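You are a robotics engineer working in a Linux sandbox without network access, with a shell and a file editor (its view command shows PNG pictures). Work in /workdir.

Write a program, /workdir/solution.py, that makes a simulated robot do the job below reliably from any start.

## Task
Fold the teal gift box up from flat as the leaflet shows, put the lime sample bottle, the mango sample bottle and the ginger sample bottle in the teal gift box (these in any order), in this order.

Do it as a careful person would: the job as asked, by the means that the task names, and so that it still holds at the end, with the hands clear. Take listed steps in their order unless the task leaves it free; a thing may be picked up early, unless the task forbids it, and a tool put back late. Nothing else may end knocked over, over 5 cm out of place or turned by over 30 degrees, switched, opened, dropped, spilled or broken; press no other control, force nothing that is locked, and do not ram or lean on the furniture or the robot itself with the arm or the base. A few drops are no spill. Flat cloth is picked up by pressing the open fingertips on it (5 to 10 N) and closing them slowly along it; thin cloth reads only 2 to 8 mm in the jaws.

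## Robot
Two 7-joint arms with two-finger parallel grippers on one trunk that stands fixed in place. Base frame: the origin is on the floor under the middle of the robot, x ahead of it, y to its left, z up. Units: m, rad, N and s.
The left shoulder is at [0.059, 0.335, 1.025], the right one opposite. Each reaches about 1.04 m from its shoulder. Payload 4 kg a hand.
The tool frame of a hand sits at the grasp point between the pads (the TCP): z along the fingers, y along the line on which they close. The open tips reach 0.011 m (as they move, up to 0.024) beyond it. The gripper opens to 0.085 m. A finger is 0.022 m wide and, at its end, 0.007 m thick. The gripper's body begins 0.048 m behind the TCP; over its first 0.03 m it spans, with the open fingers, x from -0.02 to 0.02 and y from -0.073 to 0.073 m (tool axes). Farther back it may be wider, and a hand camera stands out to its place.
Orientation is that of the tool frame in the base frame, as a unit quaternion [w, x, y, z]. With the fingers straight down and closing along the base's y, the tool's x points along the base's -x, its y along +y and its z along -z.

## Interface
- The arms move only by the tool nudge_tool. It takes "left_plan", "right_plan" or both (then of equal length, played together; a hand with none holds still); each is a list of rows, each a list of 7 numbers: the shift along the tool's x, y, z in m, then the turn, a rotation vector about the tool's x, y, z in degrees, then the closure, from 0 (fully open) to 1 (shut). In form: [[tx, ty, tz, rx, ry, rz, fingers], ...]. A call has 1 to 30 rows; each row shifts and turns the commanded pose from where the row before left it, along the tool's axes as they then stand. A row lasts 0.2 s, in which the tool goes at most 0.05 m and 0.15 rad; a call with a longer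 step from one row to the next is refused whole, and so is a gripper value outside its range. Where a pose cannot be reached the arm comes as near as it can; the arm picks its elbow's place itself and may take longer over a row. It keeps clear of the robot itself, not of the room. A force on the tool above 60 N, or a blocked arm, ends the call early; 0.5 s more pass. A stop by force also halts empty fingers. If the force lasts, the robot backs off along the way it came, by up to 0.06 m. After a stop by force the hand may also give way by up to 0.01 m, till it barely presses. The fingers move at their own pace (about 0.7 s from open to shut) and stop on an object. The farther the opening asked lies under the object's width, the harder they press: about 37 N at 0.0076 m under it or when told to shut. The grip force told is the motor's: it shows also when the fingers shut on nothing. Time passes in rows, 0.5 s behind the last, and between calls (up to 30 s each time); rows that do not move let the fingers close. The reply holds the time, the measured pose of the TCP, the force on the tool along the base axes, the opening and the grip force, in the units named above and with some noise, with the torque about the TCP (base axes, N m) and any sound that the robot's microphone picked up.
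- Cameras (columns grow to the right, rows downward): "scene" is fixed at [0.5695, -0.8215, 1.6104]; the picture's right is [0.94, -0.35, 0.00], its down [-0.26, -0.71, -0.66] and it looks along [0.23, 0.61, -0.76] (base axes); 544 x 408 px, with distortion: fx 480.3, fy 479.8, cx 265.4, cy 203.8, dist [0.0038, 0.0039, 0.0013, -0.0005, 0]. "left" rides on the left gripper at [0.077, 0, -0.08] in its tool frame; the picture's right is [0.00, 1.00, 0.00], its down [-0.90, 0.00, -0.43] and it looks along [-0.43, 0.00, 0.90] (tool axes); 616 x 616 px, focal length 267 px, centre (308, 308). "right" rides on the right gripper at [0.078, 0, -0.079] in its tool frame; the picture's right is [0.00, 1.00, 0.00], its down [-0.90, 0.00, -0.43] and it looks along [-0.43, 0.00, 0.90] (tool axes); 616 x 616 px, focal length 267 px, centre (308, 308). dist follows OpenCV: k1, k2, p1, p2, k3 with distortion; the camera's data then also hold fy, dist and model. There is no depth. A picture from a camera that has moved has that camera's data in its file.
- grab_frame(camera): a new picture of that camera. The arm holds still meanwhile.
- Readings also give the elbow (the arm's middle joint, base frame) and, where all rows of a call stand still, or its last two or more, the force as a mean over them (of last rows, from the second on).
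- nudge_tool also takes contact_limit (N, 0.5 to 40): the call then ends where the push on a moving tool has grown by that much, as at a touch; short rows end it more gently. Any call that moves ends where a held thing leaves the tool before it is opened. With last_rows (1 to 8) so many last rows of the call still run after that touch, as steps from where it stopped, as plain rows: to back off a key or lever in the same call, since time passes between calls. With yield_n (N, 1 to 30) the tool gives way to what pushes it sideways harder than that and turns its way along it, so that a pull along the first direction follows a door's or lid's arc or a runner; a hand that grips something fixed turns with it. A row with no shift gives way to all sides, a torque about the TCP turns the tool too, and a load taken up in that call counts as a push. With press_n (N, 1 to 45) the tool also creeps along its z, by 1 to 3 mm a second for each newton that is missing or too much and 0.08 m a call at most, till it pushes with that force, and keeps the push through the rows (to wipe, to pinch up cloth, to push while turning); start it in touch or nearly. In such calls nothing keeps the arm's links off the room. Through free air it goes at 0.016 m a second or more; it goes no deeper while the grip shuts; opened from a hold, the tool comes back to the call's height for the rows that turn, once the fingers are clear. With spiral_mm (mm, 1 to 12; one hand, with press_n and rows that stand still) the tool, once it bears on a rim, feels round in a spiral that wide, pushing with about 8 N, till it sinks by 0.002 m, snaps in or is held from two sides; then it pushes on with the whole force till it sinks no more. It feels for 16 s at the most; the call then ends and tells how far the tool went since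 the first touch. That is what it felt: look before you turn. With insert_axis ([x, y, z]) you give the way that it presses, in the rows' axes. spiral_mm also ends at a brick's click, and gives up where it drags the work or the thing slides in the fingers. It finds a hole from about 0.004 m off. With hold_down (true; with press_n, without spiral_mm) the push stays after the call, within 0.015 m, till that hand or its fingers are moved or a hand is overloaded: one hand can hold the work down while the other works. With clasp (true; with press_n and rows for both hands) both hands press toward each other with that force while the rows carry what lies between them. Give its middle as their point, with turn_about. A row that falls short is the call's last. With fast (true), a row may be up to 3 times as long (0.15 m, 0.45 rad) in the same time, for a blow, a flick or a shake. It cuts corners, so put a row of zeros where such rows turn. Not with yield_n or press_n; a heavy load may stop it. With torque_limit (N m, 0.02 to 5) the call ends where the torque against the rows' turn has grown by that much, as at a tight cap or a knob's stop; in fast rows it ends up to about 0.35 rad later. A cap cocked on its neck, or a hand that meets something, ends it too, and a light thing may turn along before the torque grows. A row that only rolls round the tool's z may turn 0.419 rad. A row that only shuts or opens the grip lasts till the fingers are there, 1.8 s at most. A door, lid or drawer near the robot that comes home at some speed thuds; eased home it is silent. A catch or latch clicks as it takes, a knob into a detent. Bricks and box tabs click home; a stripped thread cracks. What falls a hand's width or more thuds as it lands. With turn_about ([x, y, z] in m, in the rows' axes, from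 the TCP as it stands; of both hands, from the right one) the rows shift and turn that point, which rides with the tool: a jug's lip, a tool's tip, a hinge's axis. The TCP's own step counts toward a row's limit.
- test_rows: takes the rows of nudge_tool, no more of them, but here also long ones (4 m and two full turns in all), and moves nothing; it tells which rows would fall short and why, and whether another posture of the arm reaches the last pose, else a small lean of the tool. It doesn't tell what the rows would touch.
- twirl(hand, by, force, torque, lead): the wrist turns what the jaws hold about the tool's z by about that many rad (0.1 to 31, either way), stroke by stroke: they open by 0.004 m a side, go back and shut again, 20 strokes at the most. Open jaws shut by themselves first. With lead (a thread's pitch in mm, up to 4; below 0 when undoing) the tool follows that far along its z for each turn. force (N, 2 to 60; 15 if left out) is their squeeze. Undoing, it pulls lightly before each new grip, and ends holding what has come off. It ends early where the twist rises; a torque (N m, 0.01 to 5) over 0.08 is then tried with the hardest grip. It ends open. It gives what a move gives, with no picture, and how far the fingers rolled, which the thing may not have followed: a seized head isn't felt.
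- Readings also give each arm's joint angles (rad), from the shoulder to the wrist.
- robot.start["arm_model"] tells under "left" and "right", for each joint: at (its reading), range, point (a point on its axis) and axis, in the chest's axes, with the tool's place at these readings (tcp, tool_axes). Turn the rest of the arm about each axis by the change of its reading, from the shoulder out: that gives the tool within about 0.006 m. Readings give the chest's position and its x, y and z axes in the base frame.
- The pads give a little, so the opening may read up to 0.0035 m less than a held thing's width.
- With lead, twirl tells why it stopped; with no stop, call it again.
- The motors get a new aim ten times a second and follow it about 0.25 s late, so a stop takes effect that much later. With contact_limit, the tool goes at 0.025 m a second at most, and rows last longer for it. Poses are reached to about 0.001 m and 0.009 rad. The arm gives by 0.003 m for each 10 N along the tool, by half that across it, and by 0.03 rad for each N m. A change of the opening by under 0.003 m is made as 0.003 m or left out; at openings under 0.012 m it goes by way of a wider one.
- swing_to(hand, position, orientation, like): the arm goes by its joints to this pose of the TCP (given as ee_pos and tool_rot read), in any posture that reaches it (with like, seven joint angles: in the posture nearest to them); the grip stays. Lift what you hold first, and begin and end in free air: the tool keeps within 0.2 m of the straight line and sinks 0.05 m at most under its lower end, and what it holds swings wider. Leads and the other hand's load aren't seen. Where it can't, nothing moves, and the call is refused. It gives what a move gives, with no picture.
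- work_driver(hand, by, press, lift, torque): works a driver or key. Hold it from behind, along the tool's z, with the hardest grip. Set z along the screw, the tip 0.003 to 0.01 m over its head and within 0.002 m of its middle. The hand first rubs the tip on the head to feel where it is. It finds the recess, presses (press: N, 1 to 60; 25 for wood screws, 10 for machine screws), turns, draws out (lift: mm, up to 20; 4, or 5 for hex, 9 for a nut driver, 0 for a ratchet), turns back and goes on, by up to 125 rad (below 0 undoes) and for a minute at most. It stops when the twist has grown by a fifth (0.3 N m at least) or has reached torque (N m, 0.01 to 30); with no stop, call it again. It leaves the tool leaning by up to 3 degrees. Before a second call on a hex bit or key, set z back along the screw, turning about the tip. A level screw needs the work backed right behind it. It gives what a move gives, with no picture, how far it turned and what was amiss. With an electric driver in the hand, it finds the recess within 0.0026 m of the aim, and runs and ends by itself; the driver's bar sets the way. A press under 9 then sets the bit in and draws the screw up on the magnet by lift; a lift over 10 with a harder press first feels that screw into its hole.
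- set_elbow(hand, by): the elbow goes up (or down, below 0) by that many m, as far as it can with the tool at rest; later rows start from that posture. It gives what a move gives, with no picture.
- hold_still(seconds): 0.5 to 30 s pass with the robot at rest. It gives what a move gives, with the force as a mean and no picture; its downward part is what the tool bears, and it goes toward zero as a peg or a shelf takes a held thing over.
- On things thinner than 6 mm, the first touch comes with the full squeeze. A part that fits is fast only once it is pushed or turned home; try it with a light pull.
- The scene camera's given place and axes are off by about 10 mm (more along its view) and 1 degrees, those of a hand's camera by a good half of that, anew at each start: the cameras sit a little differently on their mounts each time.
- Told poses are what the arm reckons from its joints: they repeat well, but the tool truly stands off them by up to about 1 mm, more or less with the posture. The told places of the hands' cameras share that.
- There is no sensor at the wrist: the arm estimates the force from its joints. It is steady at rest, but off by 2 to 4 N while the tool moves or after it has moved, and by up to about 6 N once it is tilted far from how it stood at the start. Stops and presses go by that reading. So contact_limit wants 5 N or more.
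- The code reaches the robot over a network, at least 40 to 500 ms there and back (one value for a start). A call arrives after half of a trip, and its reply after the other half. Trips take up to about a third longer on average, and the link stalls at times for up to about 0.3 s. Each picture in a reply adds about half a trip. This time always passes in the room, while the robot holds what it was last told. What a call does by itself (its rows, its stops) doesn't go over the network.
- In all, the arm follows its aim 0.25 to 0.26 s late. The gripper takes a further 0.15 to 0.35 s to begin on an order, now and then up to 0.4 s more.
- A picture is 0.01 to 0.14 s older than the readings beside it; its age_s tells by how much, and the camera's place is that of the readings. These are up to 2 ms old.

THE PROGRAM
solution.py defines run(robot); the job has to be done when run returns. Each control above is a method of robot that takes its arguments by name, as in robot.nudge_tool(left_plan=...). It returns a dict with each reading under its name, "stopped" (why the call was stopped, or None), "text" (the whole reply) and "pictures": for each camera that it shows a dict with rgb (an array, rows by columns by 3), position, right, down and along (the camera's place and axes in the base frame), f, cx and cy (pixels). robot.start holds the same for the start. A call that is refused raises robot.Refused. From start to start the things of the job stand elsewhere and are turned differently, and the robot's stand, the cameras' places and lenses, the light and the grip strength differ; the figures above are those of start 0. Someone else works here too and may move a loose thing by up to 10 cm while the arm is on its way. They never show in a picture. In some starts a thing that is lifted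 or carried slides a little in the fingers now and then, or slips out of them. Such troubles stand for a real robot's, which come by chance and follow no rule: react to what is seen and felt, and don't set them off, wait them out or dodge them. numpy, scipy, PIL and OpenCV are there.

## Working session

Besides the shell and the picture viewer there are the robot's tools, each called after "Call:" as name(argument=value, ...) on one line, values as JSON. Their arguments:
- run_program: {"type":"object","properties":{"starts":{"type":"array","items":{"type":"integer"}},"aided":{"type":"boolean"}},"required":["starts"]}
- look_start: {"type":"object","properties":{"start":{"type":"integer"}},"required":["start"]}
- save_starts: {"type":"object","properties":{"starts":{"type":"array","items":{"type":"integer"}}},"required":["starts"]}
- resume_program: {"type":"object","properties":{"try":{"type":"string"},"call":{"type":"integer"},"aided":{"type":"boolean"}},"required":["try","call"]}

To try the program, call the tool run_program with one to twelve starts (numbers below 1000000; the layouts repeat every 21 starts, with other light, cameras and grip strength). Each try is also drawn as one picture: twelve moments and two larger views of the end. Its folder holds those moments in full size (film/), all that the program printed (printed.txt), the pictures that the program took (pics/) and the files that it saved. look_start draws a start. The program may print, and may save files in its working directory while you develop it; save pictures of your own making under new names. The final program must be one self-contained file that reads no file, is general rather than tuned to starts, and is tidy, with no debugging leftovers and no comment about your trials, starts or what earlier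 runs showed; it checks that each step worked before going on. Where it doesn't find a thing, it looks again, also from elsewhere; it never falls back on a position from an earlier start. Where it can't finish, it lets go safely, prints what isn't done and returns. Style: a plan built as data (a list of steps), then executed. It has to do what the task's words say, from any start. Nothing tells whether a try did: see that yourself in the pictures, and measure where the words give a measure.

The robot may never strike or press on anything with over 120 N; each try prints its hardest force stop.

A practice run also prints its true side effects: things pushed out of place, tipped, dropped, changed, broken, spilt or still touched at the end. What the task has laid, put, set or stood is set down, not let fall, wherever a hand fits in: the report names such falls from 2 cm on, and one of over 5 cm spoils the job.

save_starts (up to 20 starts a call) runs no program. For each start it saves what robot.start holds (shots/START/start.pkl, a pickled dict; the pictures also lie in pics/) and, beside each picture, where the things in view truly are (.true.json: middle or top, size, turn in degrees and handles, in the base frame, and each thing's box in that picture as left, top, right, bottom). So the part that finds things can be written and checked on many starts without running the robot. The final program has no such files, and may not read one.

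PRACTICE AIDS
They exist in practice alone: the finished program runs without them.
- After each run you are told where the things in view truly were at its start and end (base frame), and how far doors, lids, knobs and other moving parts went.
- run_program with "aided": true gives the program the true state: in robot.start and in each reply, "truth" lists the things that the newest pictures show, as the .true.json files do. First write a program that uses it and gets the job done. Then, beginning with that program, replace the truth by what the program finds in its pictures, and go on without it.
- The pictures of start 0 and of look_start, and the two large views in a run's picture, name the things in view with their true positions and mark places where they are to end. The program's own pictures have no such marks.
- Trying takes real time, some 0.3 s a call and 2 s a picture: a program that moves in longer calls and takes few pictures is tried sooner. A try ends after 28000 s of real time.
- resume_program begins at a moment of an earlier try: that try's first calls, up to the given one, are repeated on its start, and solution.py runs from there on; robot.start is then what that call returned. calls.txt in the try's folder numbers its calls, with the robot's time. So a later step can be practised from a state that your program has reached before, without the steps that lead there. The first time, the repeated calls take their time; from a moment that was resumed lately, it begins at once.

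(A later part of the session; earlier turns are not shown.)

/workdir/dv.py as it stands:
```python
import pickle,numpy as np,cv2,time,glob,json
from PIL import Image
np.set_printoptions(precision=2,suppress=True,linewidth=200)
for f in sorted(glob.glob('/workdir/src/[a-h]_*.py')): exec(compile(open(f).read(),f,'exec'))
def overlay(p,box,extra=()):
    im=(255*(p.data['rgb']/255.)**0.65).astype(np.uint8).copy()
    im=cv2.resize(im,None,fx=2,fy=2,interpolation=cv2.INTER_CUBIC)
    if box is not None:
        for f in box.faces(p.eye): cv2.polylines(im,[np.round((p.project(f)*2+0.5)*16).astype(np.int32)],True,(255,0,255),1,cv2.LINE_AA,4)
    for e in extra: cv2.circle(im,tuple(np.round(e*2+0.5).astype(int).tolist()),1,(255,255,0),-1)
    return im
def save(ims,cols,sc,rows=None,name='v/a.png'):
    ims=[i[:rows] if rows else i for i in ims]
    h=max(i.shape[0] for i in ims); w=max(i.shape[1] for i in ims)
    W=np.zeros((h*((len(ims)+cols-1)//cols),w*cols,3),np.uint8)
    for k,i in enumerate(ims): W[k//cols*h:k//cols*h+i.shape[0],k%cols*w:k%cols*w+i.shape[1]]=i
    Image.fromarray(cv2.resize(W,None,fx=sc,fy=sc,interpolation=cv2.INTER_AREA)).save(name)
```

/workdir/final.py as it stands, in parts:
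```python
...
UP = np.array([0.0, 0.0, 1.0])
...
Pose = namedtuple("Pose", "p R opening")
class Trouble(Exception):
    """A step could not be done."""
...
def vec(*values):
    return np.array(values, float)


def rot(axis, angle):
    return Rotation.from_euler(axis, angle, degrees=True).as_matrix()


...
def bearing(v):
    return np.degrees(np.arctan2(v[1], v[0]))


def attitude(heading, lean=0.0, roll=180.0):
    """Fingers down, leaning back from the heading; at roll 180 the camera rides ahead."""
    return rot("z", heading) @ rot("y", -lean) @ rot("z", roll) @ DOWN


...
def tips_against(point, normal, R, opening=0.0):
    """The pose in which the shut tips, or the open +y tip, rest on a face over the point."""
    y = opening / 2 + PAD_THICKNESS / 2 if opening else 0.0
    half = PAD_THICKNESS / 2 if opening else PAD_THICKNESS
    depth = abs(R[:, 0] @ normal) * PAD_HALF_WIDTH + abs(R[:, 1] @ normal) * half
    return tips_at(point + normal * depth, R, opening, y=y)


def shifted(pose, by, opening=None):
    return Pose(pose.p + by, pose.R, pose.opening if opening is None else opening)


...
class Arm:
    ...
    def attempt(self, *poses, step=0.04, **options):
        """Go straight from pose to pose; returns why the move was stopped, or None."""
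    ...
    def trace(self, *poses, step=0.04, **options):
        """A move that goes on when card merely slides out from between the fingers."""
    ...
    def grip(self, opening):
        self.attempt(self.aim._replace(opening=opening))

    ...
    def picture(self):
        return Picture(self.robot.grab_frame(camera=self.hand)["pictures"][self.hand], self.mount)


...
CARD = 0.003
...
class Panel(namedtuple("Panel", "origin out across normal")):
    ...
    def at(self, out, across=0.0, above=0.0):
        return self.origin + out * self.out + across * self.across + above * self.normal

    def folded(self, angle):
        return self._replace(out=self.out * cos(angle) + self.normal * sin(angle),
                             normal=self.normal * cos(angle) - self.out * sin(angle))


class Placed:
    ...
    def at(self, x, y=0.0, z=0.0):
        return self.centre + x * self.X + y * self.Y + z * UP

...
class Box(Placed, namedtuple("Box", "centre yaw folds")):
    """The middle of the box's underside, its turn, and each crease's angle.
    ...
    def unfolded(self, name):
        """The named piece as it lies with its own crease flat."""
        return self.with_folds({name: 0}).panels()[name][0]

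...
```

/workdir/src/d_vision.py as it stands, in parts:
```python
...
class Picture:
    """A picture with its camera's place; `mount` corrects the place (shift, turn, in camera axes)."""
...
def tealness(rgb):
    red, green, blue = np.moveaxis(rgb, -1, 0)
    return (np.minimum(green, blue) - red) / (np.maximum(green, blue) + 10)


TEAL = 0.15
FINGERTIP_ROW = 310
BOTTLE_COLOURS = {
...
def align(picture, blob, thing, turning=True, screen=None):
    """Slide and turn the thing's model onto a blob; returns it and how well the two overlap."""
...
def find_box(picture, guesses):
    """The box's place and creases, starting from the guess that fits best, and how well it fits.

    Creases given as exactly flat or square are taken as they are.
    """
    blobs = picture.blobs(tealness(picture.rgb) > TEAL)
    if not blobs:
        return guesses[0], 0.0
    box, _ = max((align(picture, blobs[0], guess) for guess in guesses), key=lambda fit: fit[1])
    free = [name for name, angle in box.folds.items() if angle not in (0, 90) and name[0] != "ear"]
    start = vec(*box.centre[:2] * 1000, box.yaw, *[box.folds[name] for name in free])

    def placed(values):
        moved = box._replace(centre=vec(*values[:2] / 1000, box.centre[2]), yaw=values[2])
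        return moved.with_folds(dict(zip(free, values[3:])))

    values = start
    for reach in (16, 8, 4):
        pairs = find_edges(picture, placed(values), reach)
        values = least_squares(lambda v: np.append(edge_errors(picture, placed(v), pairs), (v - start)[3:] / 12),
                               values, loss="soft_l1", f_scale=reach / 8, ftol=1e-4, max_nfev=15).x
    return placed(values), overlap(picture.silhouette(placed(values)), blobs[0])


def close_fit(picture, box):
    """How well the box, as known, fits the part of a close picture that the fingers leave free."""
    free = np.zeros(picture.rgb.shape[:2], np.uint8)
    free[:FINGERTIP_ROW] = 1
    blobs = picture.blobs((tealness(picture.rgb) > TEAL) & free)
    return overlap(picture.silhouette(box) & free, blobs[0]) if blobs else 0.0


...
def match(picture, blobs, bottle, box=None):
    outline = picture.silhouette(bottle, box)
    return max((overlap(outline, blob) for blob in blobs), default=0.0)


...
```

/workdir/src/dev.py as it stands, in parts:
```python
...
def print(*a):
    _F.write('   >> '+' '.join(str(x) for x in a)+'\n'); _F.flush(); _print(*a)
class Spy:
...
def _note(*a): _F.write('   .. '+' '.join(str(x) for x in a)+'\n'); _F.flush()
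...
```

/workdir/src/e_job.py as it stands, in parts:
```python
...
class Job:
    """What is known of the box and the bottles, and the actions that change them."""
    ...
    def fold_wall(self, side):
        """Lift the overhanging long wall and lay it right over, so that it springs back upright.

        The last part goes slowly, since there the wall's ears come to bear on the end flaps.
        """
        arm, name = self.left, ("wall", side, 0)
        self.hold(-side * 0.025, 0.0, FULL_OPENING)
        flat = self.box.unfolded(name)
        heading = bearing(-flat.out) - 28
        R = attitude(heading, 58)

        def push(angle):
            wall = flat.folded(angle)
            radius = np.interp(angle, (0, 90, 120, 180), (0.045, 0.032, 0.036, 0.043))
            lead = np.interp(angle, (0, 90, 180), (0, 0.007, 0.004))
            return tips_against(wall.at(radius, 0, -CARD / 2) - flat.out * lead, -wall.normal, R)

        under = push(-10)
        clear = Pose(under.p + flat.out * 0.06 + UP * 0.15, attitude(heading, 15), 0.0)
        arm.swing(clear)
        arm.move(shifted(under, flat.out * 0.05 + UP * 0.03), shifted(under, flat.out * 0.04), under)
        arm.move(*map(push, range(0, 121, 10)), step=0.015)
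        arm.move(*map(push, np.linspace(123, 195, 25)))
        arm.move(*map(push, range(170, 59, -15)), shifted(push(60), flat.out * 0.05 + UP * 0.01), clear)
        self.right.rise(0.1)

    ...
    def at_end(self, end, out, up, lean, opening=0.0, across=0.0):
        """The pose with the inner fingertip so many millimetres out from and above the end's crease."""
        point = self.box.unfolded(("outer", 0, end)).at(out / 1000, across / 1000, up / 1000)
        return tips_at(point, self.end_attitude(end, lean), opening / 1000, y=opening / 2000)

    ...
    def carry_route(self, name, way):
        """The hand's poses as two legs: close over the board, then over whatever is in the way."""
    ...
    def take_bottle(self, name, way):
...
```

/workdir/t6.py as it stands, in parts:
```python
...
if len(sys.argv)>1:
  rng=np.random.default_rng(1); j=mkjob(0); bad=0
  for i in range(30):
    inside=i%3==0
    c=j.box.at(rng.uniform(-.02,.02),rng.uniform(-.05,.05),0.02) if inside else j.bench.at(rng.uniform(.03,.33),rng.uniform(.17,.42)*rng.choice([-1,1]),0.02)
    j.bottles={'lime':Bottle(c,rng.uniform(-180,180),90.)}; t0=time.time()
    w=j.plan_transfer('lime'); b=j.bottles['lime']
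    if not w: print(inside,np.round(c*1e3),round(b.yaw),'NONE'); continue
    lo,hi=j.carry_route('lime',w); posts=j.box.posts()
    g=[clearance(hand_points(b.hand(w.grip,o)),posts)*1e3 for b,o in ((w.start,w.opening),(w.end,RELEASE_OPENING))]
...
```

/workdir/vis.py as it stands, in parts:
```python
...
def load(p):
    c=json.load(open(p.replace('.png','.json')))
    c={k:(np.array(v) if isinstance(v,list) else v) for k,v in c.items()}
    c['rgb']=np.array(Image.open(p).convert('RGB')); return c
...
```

View /workdir/v/a.png

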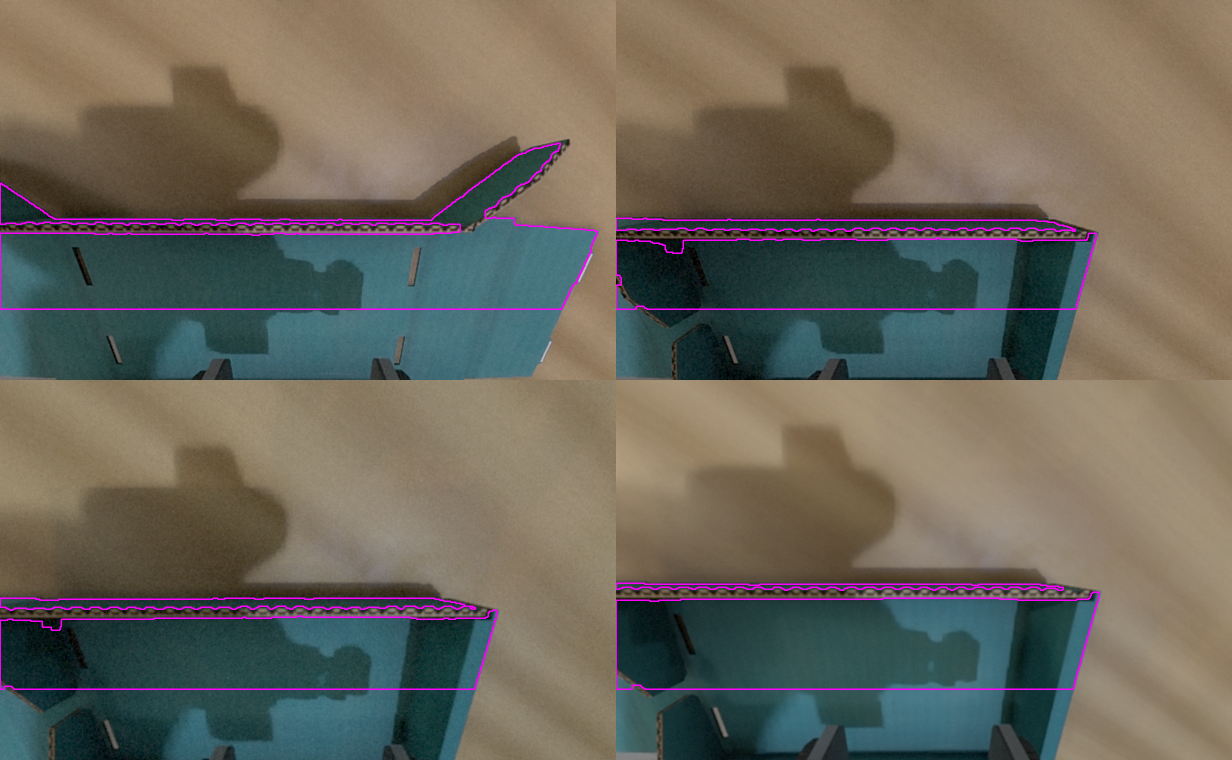

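```bash
cd /workdir && python3 - <<'E'
def sub(f,a,b,c=1):
    s=open(f).read(); assert s.count(a)>=1,(f,a); open(f,'w').write(s.replace(a,b,c))
V='src/d_vision.py'; J='src/e_job.py'
sub(V,'''    blobs = picture.blobs((tealness(picture.rgb) > TEAL) & free)
''','''    teal = cv2.morphologyEx((tealness(picture.rgb) > TEAL) & free, cv2.MORPH_OPEN, np.ones((3, 3)))
    blobs = picture.blobs(cv2.morphologyEx(teal, cv2.MORPH_CLOSE, np.ones((21, 21))))
''')
sub(V,"FINGERTIP_ROW = 310","FINGERTIP_ROW = 340")
sub(V,'''    box, _ = max((align(picture, blobs[0], guess) for guess in guesses), key=lambda fit: fit[1])
''','''    aligned = [(guess, *align(picture, blobs[0], guess)) for guess in guesses]
    _, box, _ = max(aligned, key=lambda row: row[2] - abs(row[1].yaw - row[0].yaw) / 500)
''')
E
cat > t9.py <<'E'
exec(open('dv.py').read())
import re
for r in sorted(glob.glob('runs/032_*')):
    S=pickle.load(open(f'{r}/shots.pkl','rb')); L=open(f'{r}/log.txt').read(); st=pickle.load(open(f'{r}/states.pkl','rb')); pics={n:p for n,c,p,T in S}
    out=[]; box=None; n=None; sh=[]
    for l in L.split('\n'):
        m=re.match(r'\[(\d+)\] pic',l)
        if m: n=int(m[1])
        m=re.match(r'   .. box \[(.*?)\] (\S+) fit \S+ ?(.*)',l)
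        if m:
            f={}
            for k,v in re.findall(r'(\w[+-]+)=(-?\d+)',m[3]):
                part={'w':'wall','e':'ear','o':'outer','r':'rim','i':'inner'}[k[0]]; sg=[1 if c=='+' else -1 for c in k[1:]]
                f[(part,sg[0],0) if part=='wall' else (part,*sg) if part=='ear' else (part,0,sg[0])]=float(v)
            box=Box(vec(*map(float,m[1].split()))/1e3,float(m[2]),f)
        if '.. close' in l:
            P=Picture(pics[n],st[-1][2]['mounts'][1]); out.append(close_fit(P,box))
            sh.append([close_fit(P,box._replace(centre=box.at(*d))) for d in((.02,0),(-.02,0),(0,.03),(0,-.03))])
    print(r,np.array(out),np.max(sh,0))
E
python3 t9.py
cat > r.py <<'E'
def run(robot):
    spy=Spy(robot); job=Job(spy); arm=job.left
    n,what,st=[x for x in pickle.load(open('/workdir/runs/032_start12/states.pkl','rb')) if x[0]==66][-1]
    print(open('/workdir/runs/032_start12/calls.txt').read().split('\n')[87][:300])
E
grep -n "^ *8[5-7]" runs/032_start12/calls.txt | cut -c1-400; ls runs/032_start12; grep "\.\. box" runs/032_start12/log.txt | head -6 | cut -c1-100
```

```text
runs/032_start10 [0.98 0.98 0.97 0.95 0.97 0.97 0.97 0.96 0.95 0.98 0.98 0.98 0.98 0.97 0.97 0.95] [0.84 0.8  0.96 0.97]
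runs/032_start11 [0.99 0.98 0.97 0.95 0.97 0.96 0.98 0.98 0.98 0.97 0.98 0.98 0.94] [0.86 0.84 0.96 0.97]
runs/032_start12 [0.99 0.99 0.98 0.98 0.96 0.98 0.96 0.98 0.97 0.99 0.97 0.97 0.98 0.99 0.98 0.98 0.95] [0.85 0.81 0.97 0.98]
runs/032_start15 [0.99 0.98 0.98 0.97 0.97 0.98 0.93 0.98 0.94 0.99 0.99 0.99 0.98 0.95] [0.91 0.83 0.97 0.98]
runs/032_start16 [0.98 0.98 0.98 0.96 0.97 0.98 0.95 0.98 0.95 0.99 0.99 0.92 0.94] [0.97 0.85 0.98 0.98]
runs/032_start20 [0.99 0.98 0.98 0.96 0.97 0.97 0.97 0.93 0.98 0.93 0.99 0.98 0.98 0.98 0.94] [0.84 0.81 0.98 0.97]
85:85 228.3 s nudge_tool
86:86 231.7 s nudge_tool
87:87 235.0 s nudge_tool
calls.txt
film
film.png
log.txt
pics
printed.txt
shots.pkl
solution.py
states.pkl
   .. box [673.2 -99.7 721.8] -0.4 fit 0.989 
   .. box [626.6 -98.4 721.8] -0.3 fit 0.987 
   .. box [623.3 -98.9 721.8] -0.4 fit 0.988 
   .. box [ 625.1 -100.2  721.8] -0.2 fit 0.989 w-=88 e--=-42 e-+=-42
   .. box [621.2 -99.5 721.8] 180.0 fit 0.968 w-=88 e--=-42 e-+=-42
   .. box [665.1 -98.9 721.8] 173.6 fit 0.988 w-=87 e--=-42 e-+=-42 w+=71 e+-=0 e++=0
```

```bash
cd /workdir && cat > r.py <<'E'
def run(robot):
    spy=Spy(robot); job=Job(spy); arm=job.left
    box=Box(vec(621.2,-99.5,721.8)/1e3,180.0,{})
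    flat = box.unfolded(("wall",1,0)); heading = bearing(-flat.out) - 28; R = attitude(heading, 58)
    def push(angle):
        wall = flat.folded(angle)
        radius = np.interp(angle, (0, 90, 120, 180), (0.045, 0.032, 0.036, 0.043))
        lead = np.interp(angle, (0, 90, 180), (0, 0.007, 0.004))
        return tips_against(wall.at(radius, 0, -CARD / 2) - flat.out * lead, -wall.normal, R)
    arm.aim=push(120)
    def show(a):
        r=arm.reply; _note(a,'L',np.round(r['left_force']),'R',np.round(r['right_force']),np.round(r['right_torque'],2),np.round(vec(*r['right_ee_pos'])*1e3,1),r['right_gripper_width'])
    show(120)
    s=arm.attempt(*map(push,np.linspace(123,195,25))); show(s)
    _note(arm.reply['text'])
E
./mk r.py
```

```text
1365 solution.py
```

Call:
resume_program(try="032_start12", call=86, aided=true)

```text
start 12: the program ran to its end; ended at 238 s after 1 calls; force stops 0; side effects: gift tray is still touched; gift tray back is still touched; picture: runs/033_start12/film.png
truly, at the start (base frame, m): teal gift box middle [0.674, -0.1, 0.723], turned -90.0 degrees; lime sample bottle middle [0.878, 0.012, 0.768], turned 122.0 degrees; teal gift box inside top [0.678, -0.1, 0.725], turned -90.0 degrees; mango sample bottle middle [0.861, 0.13, 0.768], turned -177.0 degrees; ginger sample bottle middle [0.781, -0.353, 0.768], turned 154.0 degrees; teal gift box right front ear middle [0.588, -0.236, 0.723], turned to 0.0 degrees (shut 90.0, open 0.0); teal gift box left front ear middle [0.59, 0.038, 0.723], turned to 0.0 degrees (shut 90.0, open 0.0); teal gift box right wall top middle [0.672, -0.264, 0.723], turned to 0.0 degrees (shut 90.0, open 0.0); teal gift box front wall middle [0.588, -0.099, 0.723], turned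 to 0.0 degrees (shut 90.0, open 0.0); teal gift box right outer wall middle [0.673, -0.237, 0.723], turned to 0.0 degrees (shut 90.0, open 0.0); teal gift box right inner wall middle [0.672, -0.291, 0.723], turned to 0.0 degrees (shut 90.0, open 0.0); teal gift box left inner wall middle [0.675, 0.092, 0.723], turned to 0.0 degrees (shut 90.0, open 0.0); teal gift box left wall top middle [0.675, 0.065, 0.723], turned to 0.0 degrees (shut 90.0, open 0.0); teal gift box left outer wall middle [0.674, 0.038, 0.723], turned to 0.0 degrees (shut 90.0, open 0.0); teal gift box right back ear middle [0.757, -0.237, 0.723], turned to 0.0 degrees (shut 90.0, open 0.0); teal gift box left back ear middle [0.759, 0.037, 0.723], turned to 0.0 degrees (shut 90.0, open 0.0)
truly, at the end (base frame, m): teal gift box middle [0.628, -0.1, 0.723], turned 90.0 degrees; lime sample bottle middle [0.879, 0.012, 0.768], turned 122.0 degrees; teal gift box inside top [0.624, -0.1, 0.725], turned 90.0 degrees; mango sample bottle middle [0.861, 0.13, 0.768], turned -177.0 degrees; ginger sample bottle middle [0.781, -0.353, 0.768], turned 154.0 degrees; teal gift box back wall middle [0.589, -0.1, 0.731], turned to 161.5 degrees (shut 90.0, open 0.0); teal gift box front wall middle [0.69, -0.1, 0.748], turned to 87.4 degrees (shut 90.0, open 0.0); bamboo board middle [0.729, -0.1, 0.722], turned -90.0 degrees; teal gift box right back ear middle [0.579, 0.015, 0.756], turned to -78.9 degrees (shut 90.0, open 0.0); teal gift box left back ear middle [0.58, -0.215, 0.756], turned to -78.9 degrees (shut 90.0, open 0.0); teal gift box right outer wall middle [0.627, 0.038, 0.723], turned to 0.0 degrees (shut 90.0, open 0.0); teal gift box left outer wall middle [0.628, -0.237, 0.723], turned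 to 0.1 degrees (shut 90.0, open 0.0); teal gift box right front ear middle [0.707, 0.031, 0.745], turned to -38.7 degrees (shut 90.0, open 0.0); teal gift box left front ear middle [0.707, -0.231, 0.745], turned to -38.7 degrees (shut 90.0, open 0.0); teal gift box right wall top middle [0.627, 0.065, 0.723], turned to -0.0 degrees (shut 90.0, open 0.0); teal gift box left wall top middle [0.628, -0.265, 0.724], turned to -0.0 degrees (shut 90.0, open 0.0)
truly, parts that move: teal gift box right front ear turns from 90 (shut) to 0 (open) degrees: 0 at the start, -78.9 to 0 on the way, -38.7 at the end; teal gift box left front ear turns from 90 (shut) to 0 (open) degrees: 0 at the start, -78.9 to 0 on the way, -38.7 at the end; teal gift box right wall top turns from 90 (shut) to 0 (open) degrees: 0 at the start, 0 to 0 on the way, -0 at the end; teal gift box front wall turns from 90 (shut) to 0 (open) degrees: 0 at the start, 0 to 161.3 on the way, 87.4 at the end; teal gift box right outer wall turns from 90 (shut) to 0 (open) degrees: 0 at the start, 0 to 0.3 on the way, 0 at the end; teal gift box right inner wall turns from 90 (shut) to 0 (open) degrees: 0 at the start, 0 to 0 on the way, 0 at the end; teal gift box left inner wall turns from 90 (shut) to 0 (open) degrees: 0 at the start, 0 to 0 on the way, 0 at the end; teal gift box left wall top turns from 90 (shut) to 0 (open) degrees: 0 at the start, 0 to 0 on the way, -0 at the end
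```

```bash
cd /workdir && ./lg 300
```

```text
15:33:17
runs/033_start12
   .. 120 L [-6.  1.  1.] R [-2. -2. 30.] [ 0.03 -0.03  0.13] [647.9 -98.9 736. ] 0.0857
[1] 237 run:1364 nu L(583,-92,756) F(-26,12,31) w0.0  | (628,-100,723,y180,t0) F=87 B=161 rfe=-39 rbe=-79 lfe=-39 lbe=-79 rT=-0 lT=-0 l(879,12,768,t0) m(861,130,768,t0) g(781,-353,768,t0)
   .. None L [-26.  12.  31.] R [ 4. -2. 28.] [-0.04 -0.14  0.34] [651.7 -99.7 735.9] 0.0857
   .. time_s: 237.4
left_ee_pos: [0.5826, -0.0921, 0.7557]
left_tool_rot: [0.124, 0.845, -0.211, 0.476]
left_force: [-26.1, 12.5, 31.1]
left_torque: [-0.21, 0.3, -0.21]
left_gripper_width: 0.0
left_grip_force: 31.6
left_joint angles: [1.297, 1.232, 0.744, 1.944, 0.024, -0.778, -0.857]
left_elbow: [0.1749, -0.0509, 1.161]
right_ee_pos: [0.6517, -0.0997, 0.7359]
right_tool_rot: [-0.002, 1.0, -0.002, 0.012]
right_force: [4.1, -1.5, 28.4]
right_still pressing with: 30
right_torque: [-0.04, -0.14, 0.34]
right_gripper_width: 0.0857
right_grip_force: 2.1
right_joint angles: [0.372, 1.079, 0.005, 1.098, 0.0, 0.942, -0.374]
right_elbow: [0.4071, -0.1999, 1.223]
left joints allow a turn about the tool's z of: [2.793, -5.061]
chest position: [-0.0015, 0.0002, 1.0247]
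chest axes: [[1.0, 0.0, 0.0016], [0.0, 1.0, -0.0003], [-0.0016, 0.0003, 1.0]]
```

```bash
cd /workdir && python3 - <<'E'
s=open('r.py').read()
s=s[:s.index("    s=arm.attempt")]+'''    rng=np.random.default_rng(1)
    for k in range(40):
        top=150+k*0.6+rng.uniform(-2,2)
        s=arm.attempt(*map(push,np.linspace(123,top,14))); show(round(top))
        if s: _note(arm.reply['text']); break
        s=arm.attempt(*map(push,np.linspace(top,120,5)))
        if s: _note(arm.reply['text']); break
'''
open('r.py','w').write(s)
E
./mk r.py
```

```text
1370 solution.py
```

Call:
resume_program(try="032_start12", call=86, aided=true)

```text
start 12: the program ran to its end; ended at 447 s after 80 calls; force stops 0; side effects: gift tray is still touched; gift tray back is still touched; picture: runs/034_start12/film.png
truly, at the start (base frame, m): teal gift box middle [0.674, -0.1, 0.723], turned -90.0 degrees; lime sample bottle middle [0.878, 0.012, 0.768], turned 122.0 degrees; teal gift box inside top [0.678, -0.1, 0.725], turned -90.0 degrees; mango sample bottle middle [0.861, 0.13, 0.768], turned -177.0 degrees; ginger sample bottle middle [0.781, -0.353, 0.768], turned 154.0 degrees; teal gift box right front ear middle [0.588, -0.236, 0.723], turned to 0.0 degrees (shut 90.0, open 0.0); teal gift box left front ear middle [0.59, 0.038, 0.723], turned to 0.0 degrees (shut 90.0, open 0.0); teal gift box right wall top middle [0.672, -0.264, 0.723], turned to 0.0 degrees (shut 90.0, open 0.0); teal gift box front wall middle [0.588, -0.099, 0.723], turned to 0.0 degrees (shut 90.0, open 0.0); teal gift box right outer wall middle [0.673, -0.237, 0.723], turned to 0.0 degrees (shut 90.0, open 0.0); teal gift box right inner wall middle [0.672,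 -0.291, 0.723], turned to 0.0 degrees (shut 90.0, open 0.0); teal gift box left inner wall middle [0.675, 0.092, 0.723], turned to 0.0 degrees (shut 90.0, open 0.0); teal gift box left wall top middle [0.675, 0.065, 0.723], turned to 0.0 degrees (shut 90.0, open 0.0); teal gift box left outer wall middle [0.674, 0.038, 0.723], turned to 0.0 degrees (shut 90.0, open 0.0); teal gift box right back ear middle [0.757, -0.237, 0.723], turned to 0.0 degrees (shut 90.0, open 0.0); teal gift box left back ear middle [0.759, 0.037, 0.723], turned to 0.0 degrees (shut 90.0, open 0.0)
truly, at the end (base frame, m): teal gift box middle [0.629, -0.099, 0.723], turned 90.0 degrees; lime sample bottle middle [0.88, 0.012, 0.768], turned 122.0 degrees; teal gift box inside top [0.625, -0.099, 0.725], turned 90.0 degrees; mango sample bottle middle [0.862, 0.13, 0.768], turned -177.0 degrees; ginger sample bottle middle [0.782, -0.353, 0.768], turned 154.0 degrees; teal gift box back wall middle [0.578, -0.1, 0.745], turned to 116.1 degrees (shut 90.0, open 0.0); teal gift box front wall middle [0.692, -0.099, 0.748], turned to 87.2 degrees (shut 90.0, open 0.0); bamboo board middle [0.73, -0.1, 0.722], turned -90.0 degrees; teal gift box left outer wall middle [0.629, -0.237, 0.724], turned to 0.1 degrees (shut 90.0, open 0.0); teal gift box right outer wall middle [0.629, 0.038, 0.724], turned to 0.1 degrees (shut 90.0, open 0.0); teal gift box left front ear middle [0.709, -0.23, 0.745], turned to -38.5 degrees (shut 90.0, open 0.0); teal gift box right front ear middle [0.708, 0.032, 0.745], turned to -38.5 degrees (shut 90.0, open 0.0); teal gift box left back ear middle [0.564, -0.231, 0.751], turned to -35.2 degrees (shut 90.0, open 0.0); teal gift box left wall top middle [0.629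, -0.264, 0.724], turned to -0.0 degrees (shut 90.0, open 0.0); teal gift box right wall top middle [0.629, 0.065, 0.724], turned to -0.0 degrees (shut 90.0, open 0.0); teal gift box left inner wall middle [0.629, -0.291, 0.724], turned to -0.0 degrees (shut 90.0, open 0.0)
truly, parts that move: teal gift box right front ear turns from 90 (shut) to 0 (open) degrees: 0 at the start, -38.7 to 0 on the way, -38.5 at the end; teal gift box left front ear turns from 90 (shut) to 0 (open) degrees: 0 at the start, -38.7 to 0 on the way, -38.5 at the end; teal gift box right wall top turns from 90 (shut) to 0 (open) degrees: 0 at the start, 0 to 0 on the way, -0 at the end; teal gift box front wall turns from 90 (shut) to 0 (open) degrees: 0 at the start, 0 to 87.4 on the way, 87.2 at the end; teal gift box right outer wall turns from 90 (shut) to 0 (open) degrees: 0 at the start, 0 to 0.3 on the way, 0.1 at the end; teal gift box right inner wall turns from 90 (shut) to 0 (open) degrees: 0 at the start, 0 to 0 on the way, 0 at the end; teal gift box left inner wall turns from 90 (shut) to 0 (open) degrees: 0 at the start, 0 to 0 on the way, -0 at the end; teal gift box left wall top turns from 90 (shut) to 0 (open) degrees: 0 at the start, 0 to 0 on the way, -0 at the end
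```

```bash
cd /workdir && d=$(ls -d runs/*|tail -1); grep -vE "^\[[0-9]*[02468]\]" $d/log.txt | cut -c1-150 | awk 'NR<8 || NR%8<2' | head -40; tail -28 $d/log.txt | grep -iE "stop|hardest|_force" | cut -c1-250
```

```text
   .. 120 L [-6.  1.  1.] R [-2. -2. 30.] [ 0.03 -0.03  0.13] [647.9 -98.9 736. ] 0.0857
[1] 235 run:1367 nu L(572,-92,767) F(-13,4,7) w0.0  | (624,-99,723,y180,t0) F=87 B=138 rfe=-39 rbe=-7 lfe=-39 lbe=-7 rT=-0 lT=-0 l(879,12,768,t0) m(86
   .. 150 L [-13.   4.   7.] R [-1. -1. 29.] [ 0.04 -0.04  0.14] [648.3 -98.9 736. ] 0.0857
[3] 240 run:1367 nu L(572,-91,766) F(-14,6,7) w0.0  | B=140 rbe=-10 lbe=-10
   .. 152 L [-14.   6.   7.] R [-1. -1. 29.] [ 0.02 -0.07  0.15] [648.6 -98.6 735.8] 0.0857
[5] 246 run:1367 nu L(572,-90,766) F(-13,5,8) w0.0  | B=139 rbe=-8 lbe=-8
   .. 150 L [-13.   5.   8.] R [-1. -1. 28.] [ 0.02 -0.13  0.14] [648.8 -98.6 735.8] 0.0857
[7] 251 run:1367 nu L(572,-90,765) F(-12,4,8) w0.0  | B=140 rbe=-12 lbe=-12 m(862,130,768,t0)
   .. 154 L [-12.   4.   8.] R [-0. -1. 28.] [ 0.01 -0.11  0.14] [649.  -98.6 735.8] 0.0857
[15] 272 run:1367 nu L(571,-90,763) F(-14,6,8) w0.0  | B=141 rbe=-13 lbe=-13
   .. 154 L [-14.   6.   8.] R [ 1. -1. 28.] [ 0.16 -0.14  0.17] [650.  -99.2 735.8] 0.0857
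[23] 294 run:1367 nu L(572,-90,763) F(-13,4,9) w0.0  | B=142 rbe=-17 lbe=-17
   .. 157 L [-13.   4.   9.] R [ 2. -1. 29.] [ 0.17 -0.09  0.17] [650.8 -99.2 735.8] 0.0857
[31] 315 run:1367 nu L(573,-90,762) F(-15,5,10) w0.0  | B=143 rbe=-19 lbe=-19
   .. 159 L [-15.   5.  10.] R [ 3. -2. 29.] [ 0.21 -0.08  0.22] [651.4 -99.3 735.9] 0.086
[39] 337 run:1367 nu L(574,-90,762) F(-15,4,13) w0.0  | B=144 rbe=-20 lbe=-20
   .. 160 L [-15.   4.  13.] R [ 3. -2. 29.] [ 0.2  -0.11  0.23] [652.2 -99.4 735.8] 0.086
[47] 358 run:1367 nu L(576,-90,761) F(-16,8,12) w0.0  | B=146 rbe=-27 lbe=-27
   .. 166 L [-16.   8.  12.] R [ 4. -2. 28.] [ 0.26 -0.1   0.24] [652.4 -99.4 735.8] 0.086
[55] 380 run:1367 nu L(576,-90,761) F(-14,5,12) w0.0  | (629,-99,723,y180,t0) B=147 rbe=-28 lbe=-28
   .. 165 L [-14.   5.  12.] R [ 4. -2. 30.] [ 0.27 -0.08  0.24] [652.8 -99.6 735.7] 0.086
[63] 401 run:1367 nu L(578,-90,761) F(-13,6,13) w0.0  | B=148 rbe=-33 lbe=-33
   .. 167 L [-13.   6.  13.] R [ 5. -2. 29.] [ 0.24 -0.1   0.24] [653.  -99.8 735.7] 0.086
[71] 423 run:1367 nu L(580,-90,758) F(-15,6,12) w0.0  | B=155 rbe=-57 lbe=-57
   .. 173 L [-15.   6.  12.] R [ 5. -1. 30.] [ 0.28 -0.11  0.25] [653.3 -99.9 735.7] 0.086
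[79] 445 run:1367 nu L(583,-90,759) F(-10,4,11) w0.0  | B=156 rbe=-64 lbe=-64
   .. 172 L [-10.   4.  11.] R [ 5. -2. 29.] [ 0.33 -0.1   0.22] [653.3 -99.9 735.6] 0.086
```

```bash
cd /workdir && python3 - <<'E'
s=open('r.py').read()
s=s[:s.index("    rng=")]+'''    for a in range(132,193,12):
        s=arm.attempt(*map(push,np.linspace(a-9,a,4))); show(a)
'''
s=s.replace("(0, 90, 180), (0, 0.007, 0.004)","(0, 90, 120, 150, 195), (0, 0.007, 0.006, 0.0, -0.005)")
open('r.py','w').write(s)
E
./mk r.py
```

```text
1365 solution.py
```

Call:
resume_program(try="032_start12", call=86, aided=true)

```text
start 12: the program ran to its end; ended at 241 s after 6 calls; force stops 0; side effects: gift tray is still touched; gift tray back is still touched; picture: runs/035_start12/film.png
truly, at the start (base frame, m): teal gift box middle [0.674, -0.1, 0.723], turned -90.0 degrees; lime sample bottle middle [0.878, 0.012, 0.768], turned 122.0 degrees; teal gift box inside top [0.678, -0.1, 0.725], turned -90.0 degrees; mango sample bottle middle [0.861, 0.13, 0.768], turned -177.0 degrees; ginger sample bottle middle [0.781, -0.353, 0.768], turned 154.0 degrees; teal gift box right front ear middle [0.588, -0.236, 0.723], turned to 0.0 degrees (shut 90.0, open 0.0); teal gift box left front ear middle [0.59, 0.038, 0.723], turned to 0.0 degrees (shut 90.0, open 0.0); teal gift box right wall top middle [0.672, -0.264, 0.723], turned to 0.0 degrees (shut 90.0, open 0.0); teal gift box front wall middle [0.588, -0.099, 0.723], turned to 0.0 degrees (shut 90.0, open 0.0); teal gift box right outer wall middle [0.673, -0.237, 0.723], turned to 0.0 degrees (shut 90.0, open 0.0); teal gift box right inner wall middle [0.672, -0.291, 0.723], turned to 0.0 degrees (shut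 90.0, open 0.0); teal gift box left inner wall middle [0.675, 0.092, 0.723], turned to 0.0 degrees (shut 90.0, open 0.0); teal gift box left wall top middle [0.675, 0.065, 0.723], turned to 0.0 degrees (shut 90.0, open 0.0); teal gift box left outer wall middle [0.674, 0.038, 0.723], turned to 0.0 degrees (shut 90.0, open 0.0); teal gift box right back ear middle [0.757, -0.237, 0.723], turned to 0.0 degrees (shut 90.0, open 0.0); teal gift box left back ear middle [0.759, 0.037, 0.723], turned to 0.0 degrees (shut 90.0, open 0.0)
truly, at the end (base frame, m): teal gift box middle [0.625, -0.099, 0.723], turned 90.0 degrees; lime sample bottle middle [0.879, 0.012, 0.768], turned 122.0 degrees; teal gift box inside top [0.621, -0.099, 0.725], turned 90.0 degrees; mango sample bottle middle [0.861, 0.13, 0.768], turned -177.0 degrees; ginger sample bottle middle [0.781, -0.353, 0.768], turned 154.0 degrees; teal gift box back wall middle [0.587, -0.099, 0.731], turned to 160.8 degrees (shut 90.0, open 0.0); teal gift box front wall middle [0.688, -0.099, 0.748], turned to 87.3 degrees (shut 90.0, open 0.0); bamboo board middle [0.729, -0.1, 0.722], turned -90.0 degrees; teal gift box right back ear middle [0.577, 0.016, 0.756], turned to -77.9 degrees (shut 90.0, open 0.0); teal gift box left back ear middle [0.577, -0.215, 0.756], turned to -77.9 degrees (shut 90.0, open 0.0); teal gift box left outer wall middle [0.626, -0.237, 0.723], turned to 0.0 degrees (shut 90.0, open 0.0); teal gift box right outer wall middle [0.625, 0.038, 0.724], turned to 0.3 degrees (shut 90.0, open 0.0); teal gift box left front ear middle [0.705, -0.23, 0.745], turned to -38.7 degrees (shut 90.0, open 0.0); teal gift box right front ear middle [0.705, 0.032, 0.745], turned to -38.6 degrees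 (shut 90.0, open 0.0); teal gift box left wall top middle [0.626, -0.264, 0.723], turned to -0.0 degrees (shut 90.0, open 0.0); teal gift box right wall top middle [0.625, 0.066, 0.724], turned to 0.0 degrees (shut 90.0, open 0.0)
truly, parts that move: teal gift box right front ear turns from 90 (shut) to 0 (open) degrees: 0 at the start, -38.7 to 0 on the way, -38.6 at the end; teal gift box left front ear turns from 90 (shut) to 0 (open) degrees: 0 at the start, -38.7 to 0 on the way, -38.7 at the end; teal gift box right wall top turns from 90 (shut) to 0 (open) degrees: 0 at the start, 0 to 0 on the way, 0 at the end; teal gift box front wall turns from 90 (shut) to 0 (open) degrees: 0 at the start, 0 to 87.4 on the way, 87.3 at the end; teal gift box right outer wall turns from 90 (shut) to 0 (open) degrees: 0 at the start, 0 to 0.3 on the way, 0.3 at the end; teal gift box right inner wall turns from 90 (shut) to 0 (open) degrees: 0 at the start, 0 to 0 on the way, 0 at the end; teal gift box left inner wall turns from 90 (shut) to 0 (open) degrees: 0 at the start, 0 to 0 on the way, 0 at the end; teal gift box left wall top turns from 90 (shut) to 0 (open) degrees: 0 at the start, 0 to 0 on the way, -0 at the end
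```

```bash
cd /workdir && ./lg 150
```

```text
15:44:26
runs/035_start12
   .. 120 L [-6.  1.  1.] R [-2. -2. 30.] [ 0.03 -0.03  0.13] [647.9 -98.9 736. ] 0.0857
[1] 233 run:1365 nu L(563,-91,769) F(-8,2,2) w0.0  | (623,-99,723,y180,t0) F=87 B=123 rfe=-39 lfe=-39 lbe=1 rT=-0 lT=-0 l(879,12,768,t0) m(861,130,768
   .. 132 L [-8.  2.  2.] R [-2. -2. 29.] [ 0.04 -0.09  0.11] [648.  -98.8 736. ] 0.0857
[2] 235 run:1365 nu L(567,-91,768) F(-8,3,2) w0.0  | (624,-99,723,y180,t0) B=132 lbe=0
   .. 144 L [-8.  3.  2.] R [-2. -1. 29.] [ 0.02 -0.06  0.1 ] [648.1 -98.8 736. ] 0.0857
[3] 236 run:1365 nu L(569,-91,766) F(-12,5,7) w0.0  | B=138 rbe=-5 lbe=-5
   .. 156 L [-12.   5.   7.] R [-2. -1. 29.] [ 0.05 -0.08  0.14] [648.2 -98.8 736. ] 0.0857
[4] 238 run:1365 nu L(574,-92,764) F(-12,5,12) w0.0  | (625,-99,723,y180,t0) B=144 rbe=-20 lbe=-20 rT=0
   .. 168 L [-12.   5.  12.] R [-2. -2. 30.] [-0.19  0.04  0.27] [648.9 -99.2 735.7] 0.086
[5] 240 run:1365 nu L(576,-92,760) F(-17,8,19) w0.0  | B=151 rbe=-42 lbe=-42
   .. 180 L [-17.   8.  19.] R [-1. -2. 29.] [-0.17  0.05  0.29] [649.1 -99.1 735.7] 0.086
[6] 241 run:1365 nu L(578,-92,756) F(-16,9,24) w0.0  | B=161 rbe=-78 lbe=-78
   .. 192 L [-16.   9.  24.] R [-1. -1. 28.] [-0.19  0.02  0.3 ] [649.2 -99.1 735.7] 0.086
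```

```bash
cd /workdir && python3 - <<'E'
def sub(f,a,b,c=1):
    s=open(f).read(); assert s.count(a)>=1,(f,a); open(f,'w').write(s.replace(a,b,c))
J='src/e_job.py'
sub(J,"(0, 90, 180), (0, 0.007, 0.004)","(0, 90, 120, 150, 195), (0, 0.007, 0.006, 0, -0.005)")
sub(J,"np.linspace(123, 195, 25)","np.linspace(123, 192, 24)")
sub(J,"shifted(push(60), flat.out * 0.05 + UP * 0.01), clear)","shifted(push(60), flat.out * 0.05 + UP * 0.01), clear)")
E
cat > r.py <<'E'
_DONE=set(); _RNG=[]
def _rng(job):
    if not _RNG: _RNG.append(np.random.default_rng(int(abs(job.left.robot.start['left_ee_pos'][0])*1e4)))
    return _RNG[0]
_tr=Job.transfer
def transfer(self,name,way):
    if name in _DONE: return _tr(self,name,way)
    _DONE.add(name); rng=_rng(self)
    arm,(low,high)=way.arm,self.carry_route(name,way)
    self.take_bottle(name,way)
    path=arm.path(low+high,0.02)
    k=int(rng.choice([i for i,p in enumerate(path) if p.p[2]>path[0].p[2]+0.03]))
    arm.attempt(*path[:k+1],step=0.03)
    tilt=rng.choice([0,15,25]); R=rot('z',rng.uniform(0,360)); R=R@rot('y',tilt)@R.T
    arm.attempt(Pose(arm.aim.p+UP*0.003,R@arm.aim.R,0.0)); arm.grip(0.05)
    _note('DROP',name,k,len(path),tilt)
    arm.aim=arm.aim._replace(opening=0.05)
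    self.bottles[name] = way.start._replace(centre=vec(*arm.aim.p[:2], way.start.centre[2]))
    raise Trouble('test drop')
Job.transfer=transfer
_le=Job.lock_end
def lock_end(self,end):
    if end in _DONE: return _le(self,end)
    _DONE.add(end)
    if end==1:
        arm=self.left; arm.trace(self.at_end(end,-7,30,0,12)); arm.trace(self.at_end(end,-7,30,0,12)._replace(opening=0.012))
    raise Trouble('test abort')
Job.lock_end=lock_end
E
./mk r.py
```

```text
1378 solution.py
```

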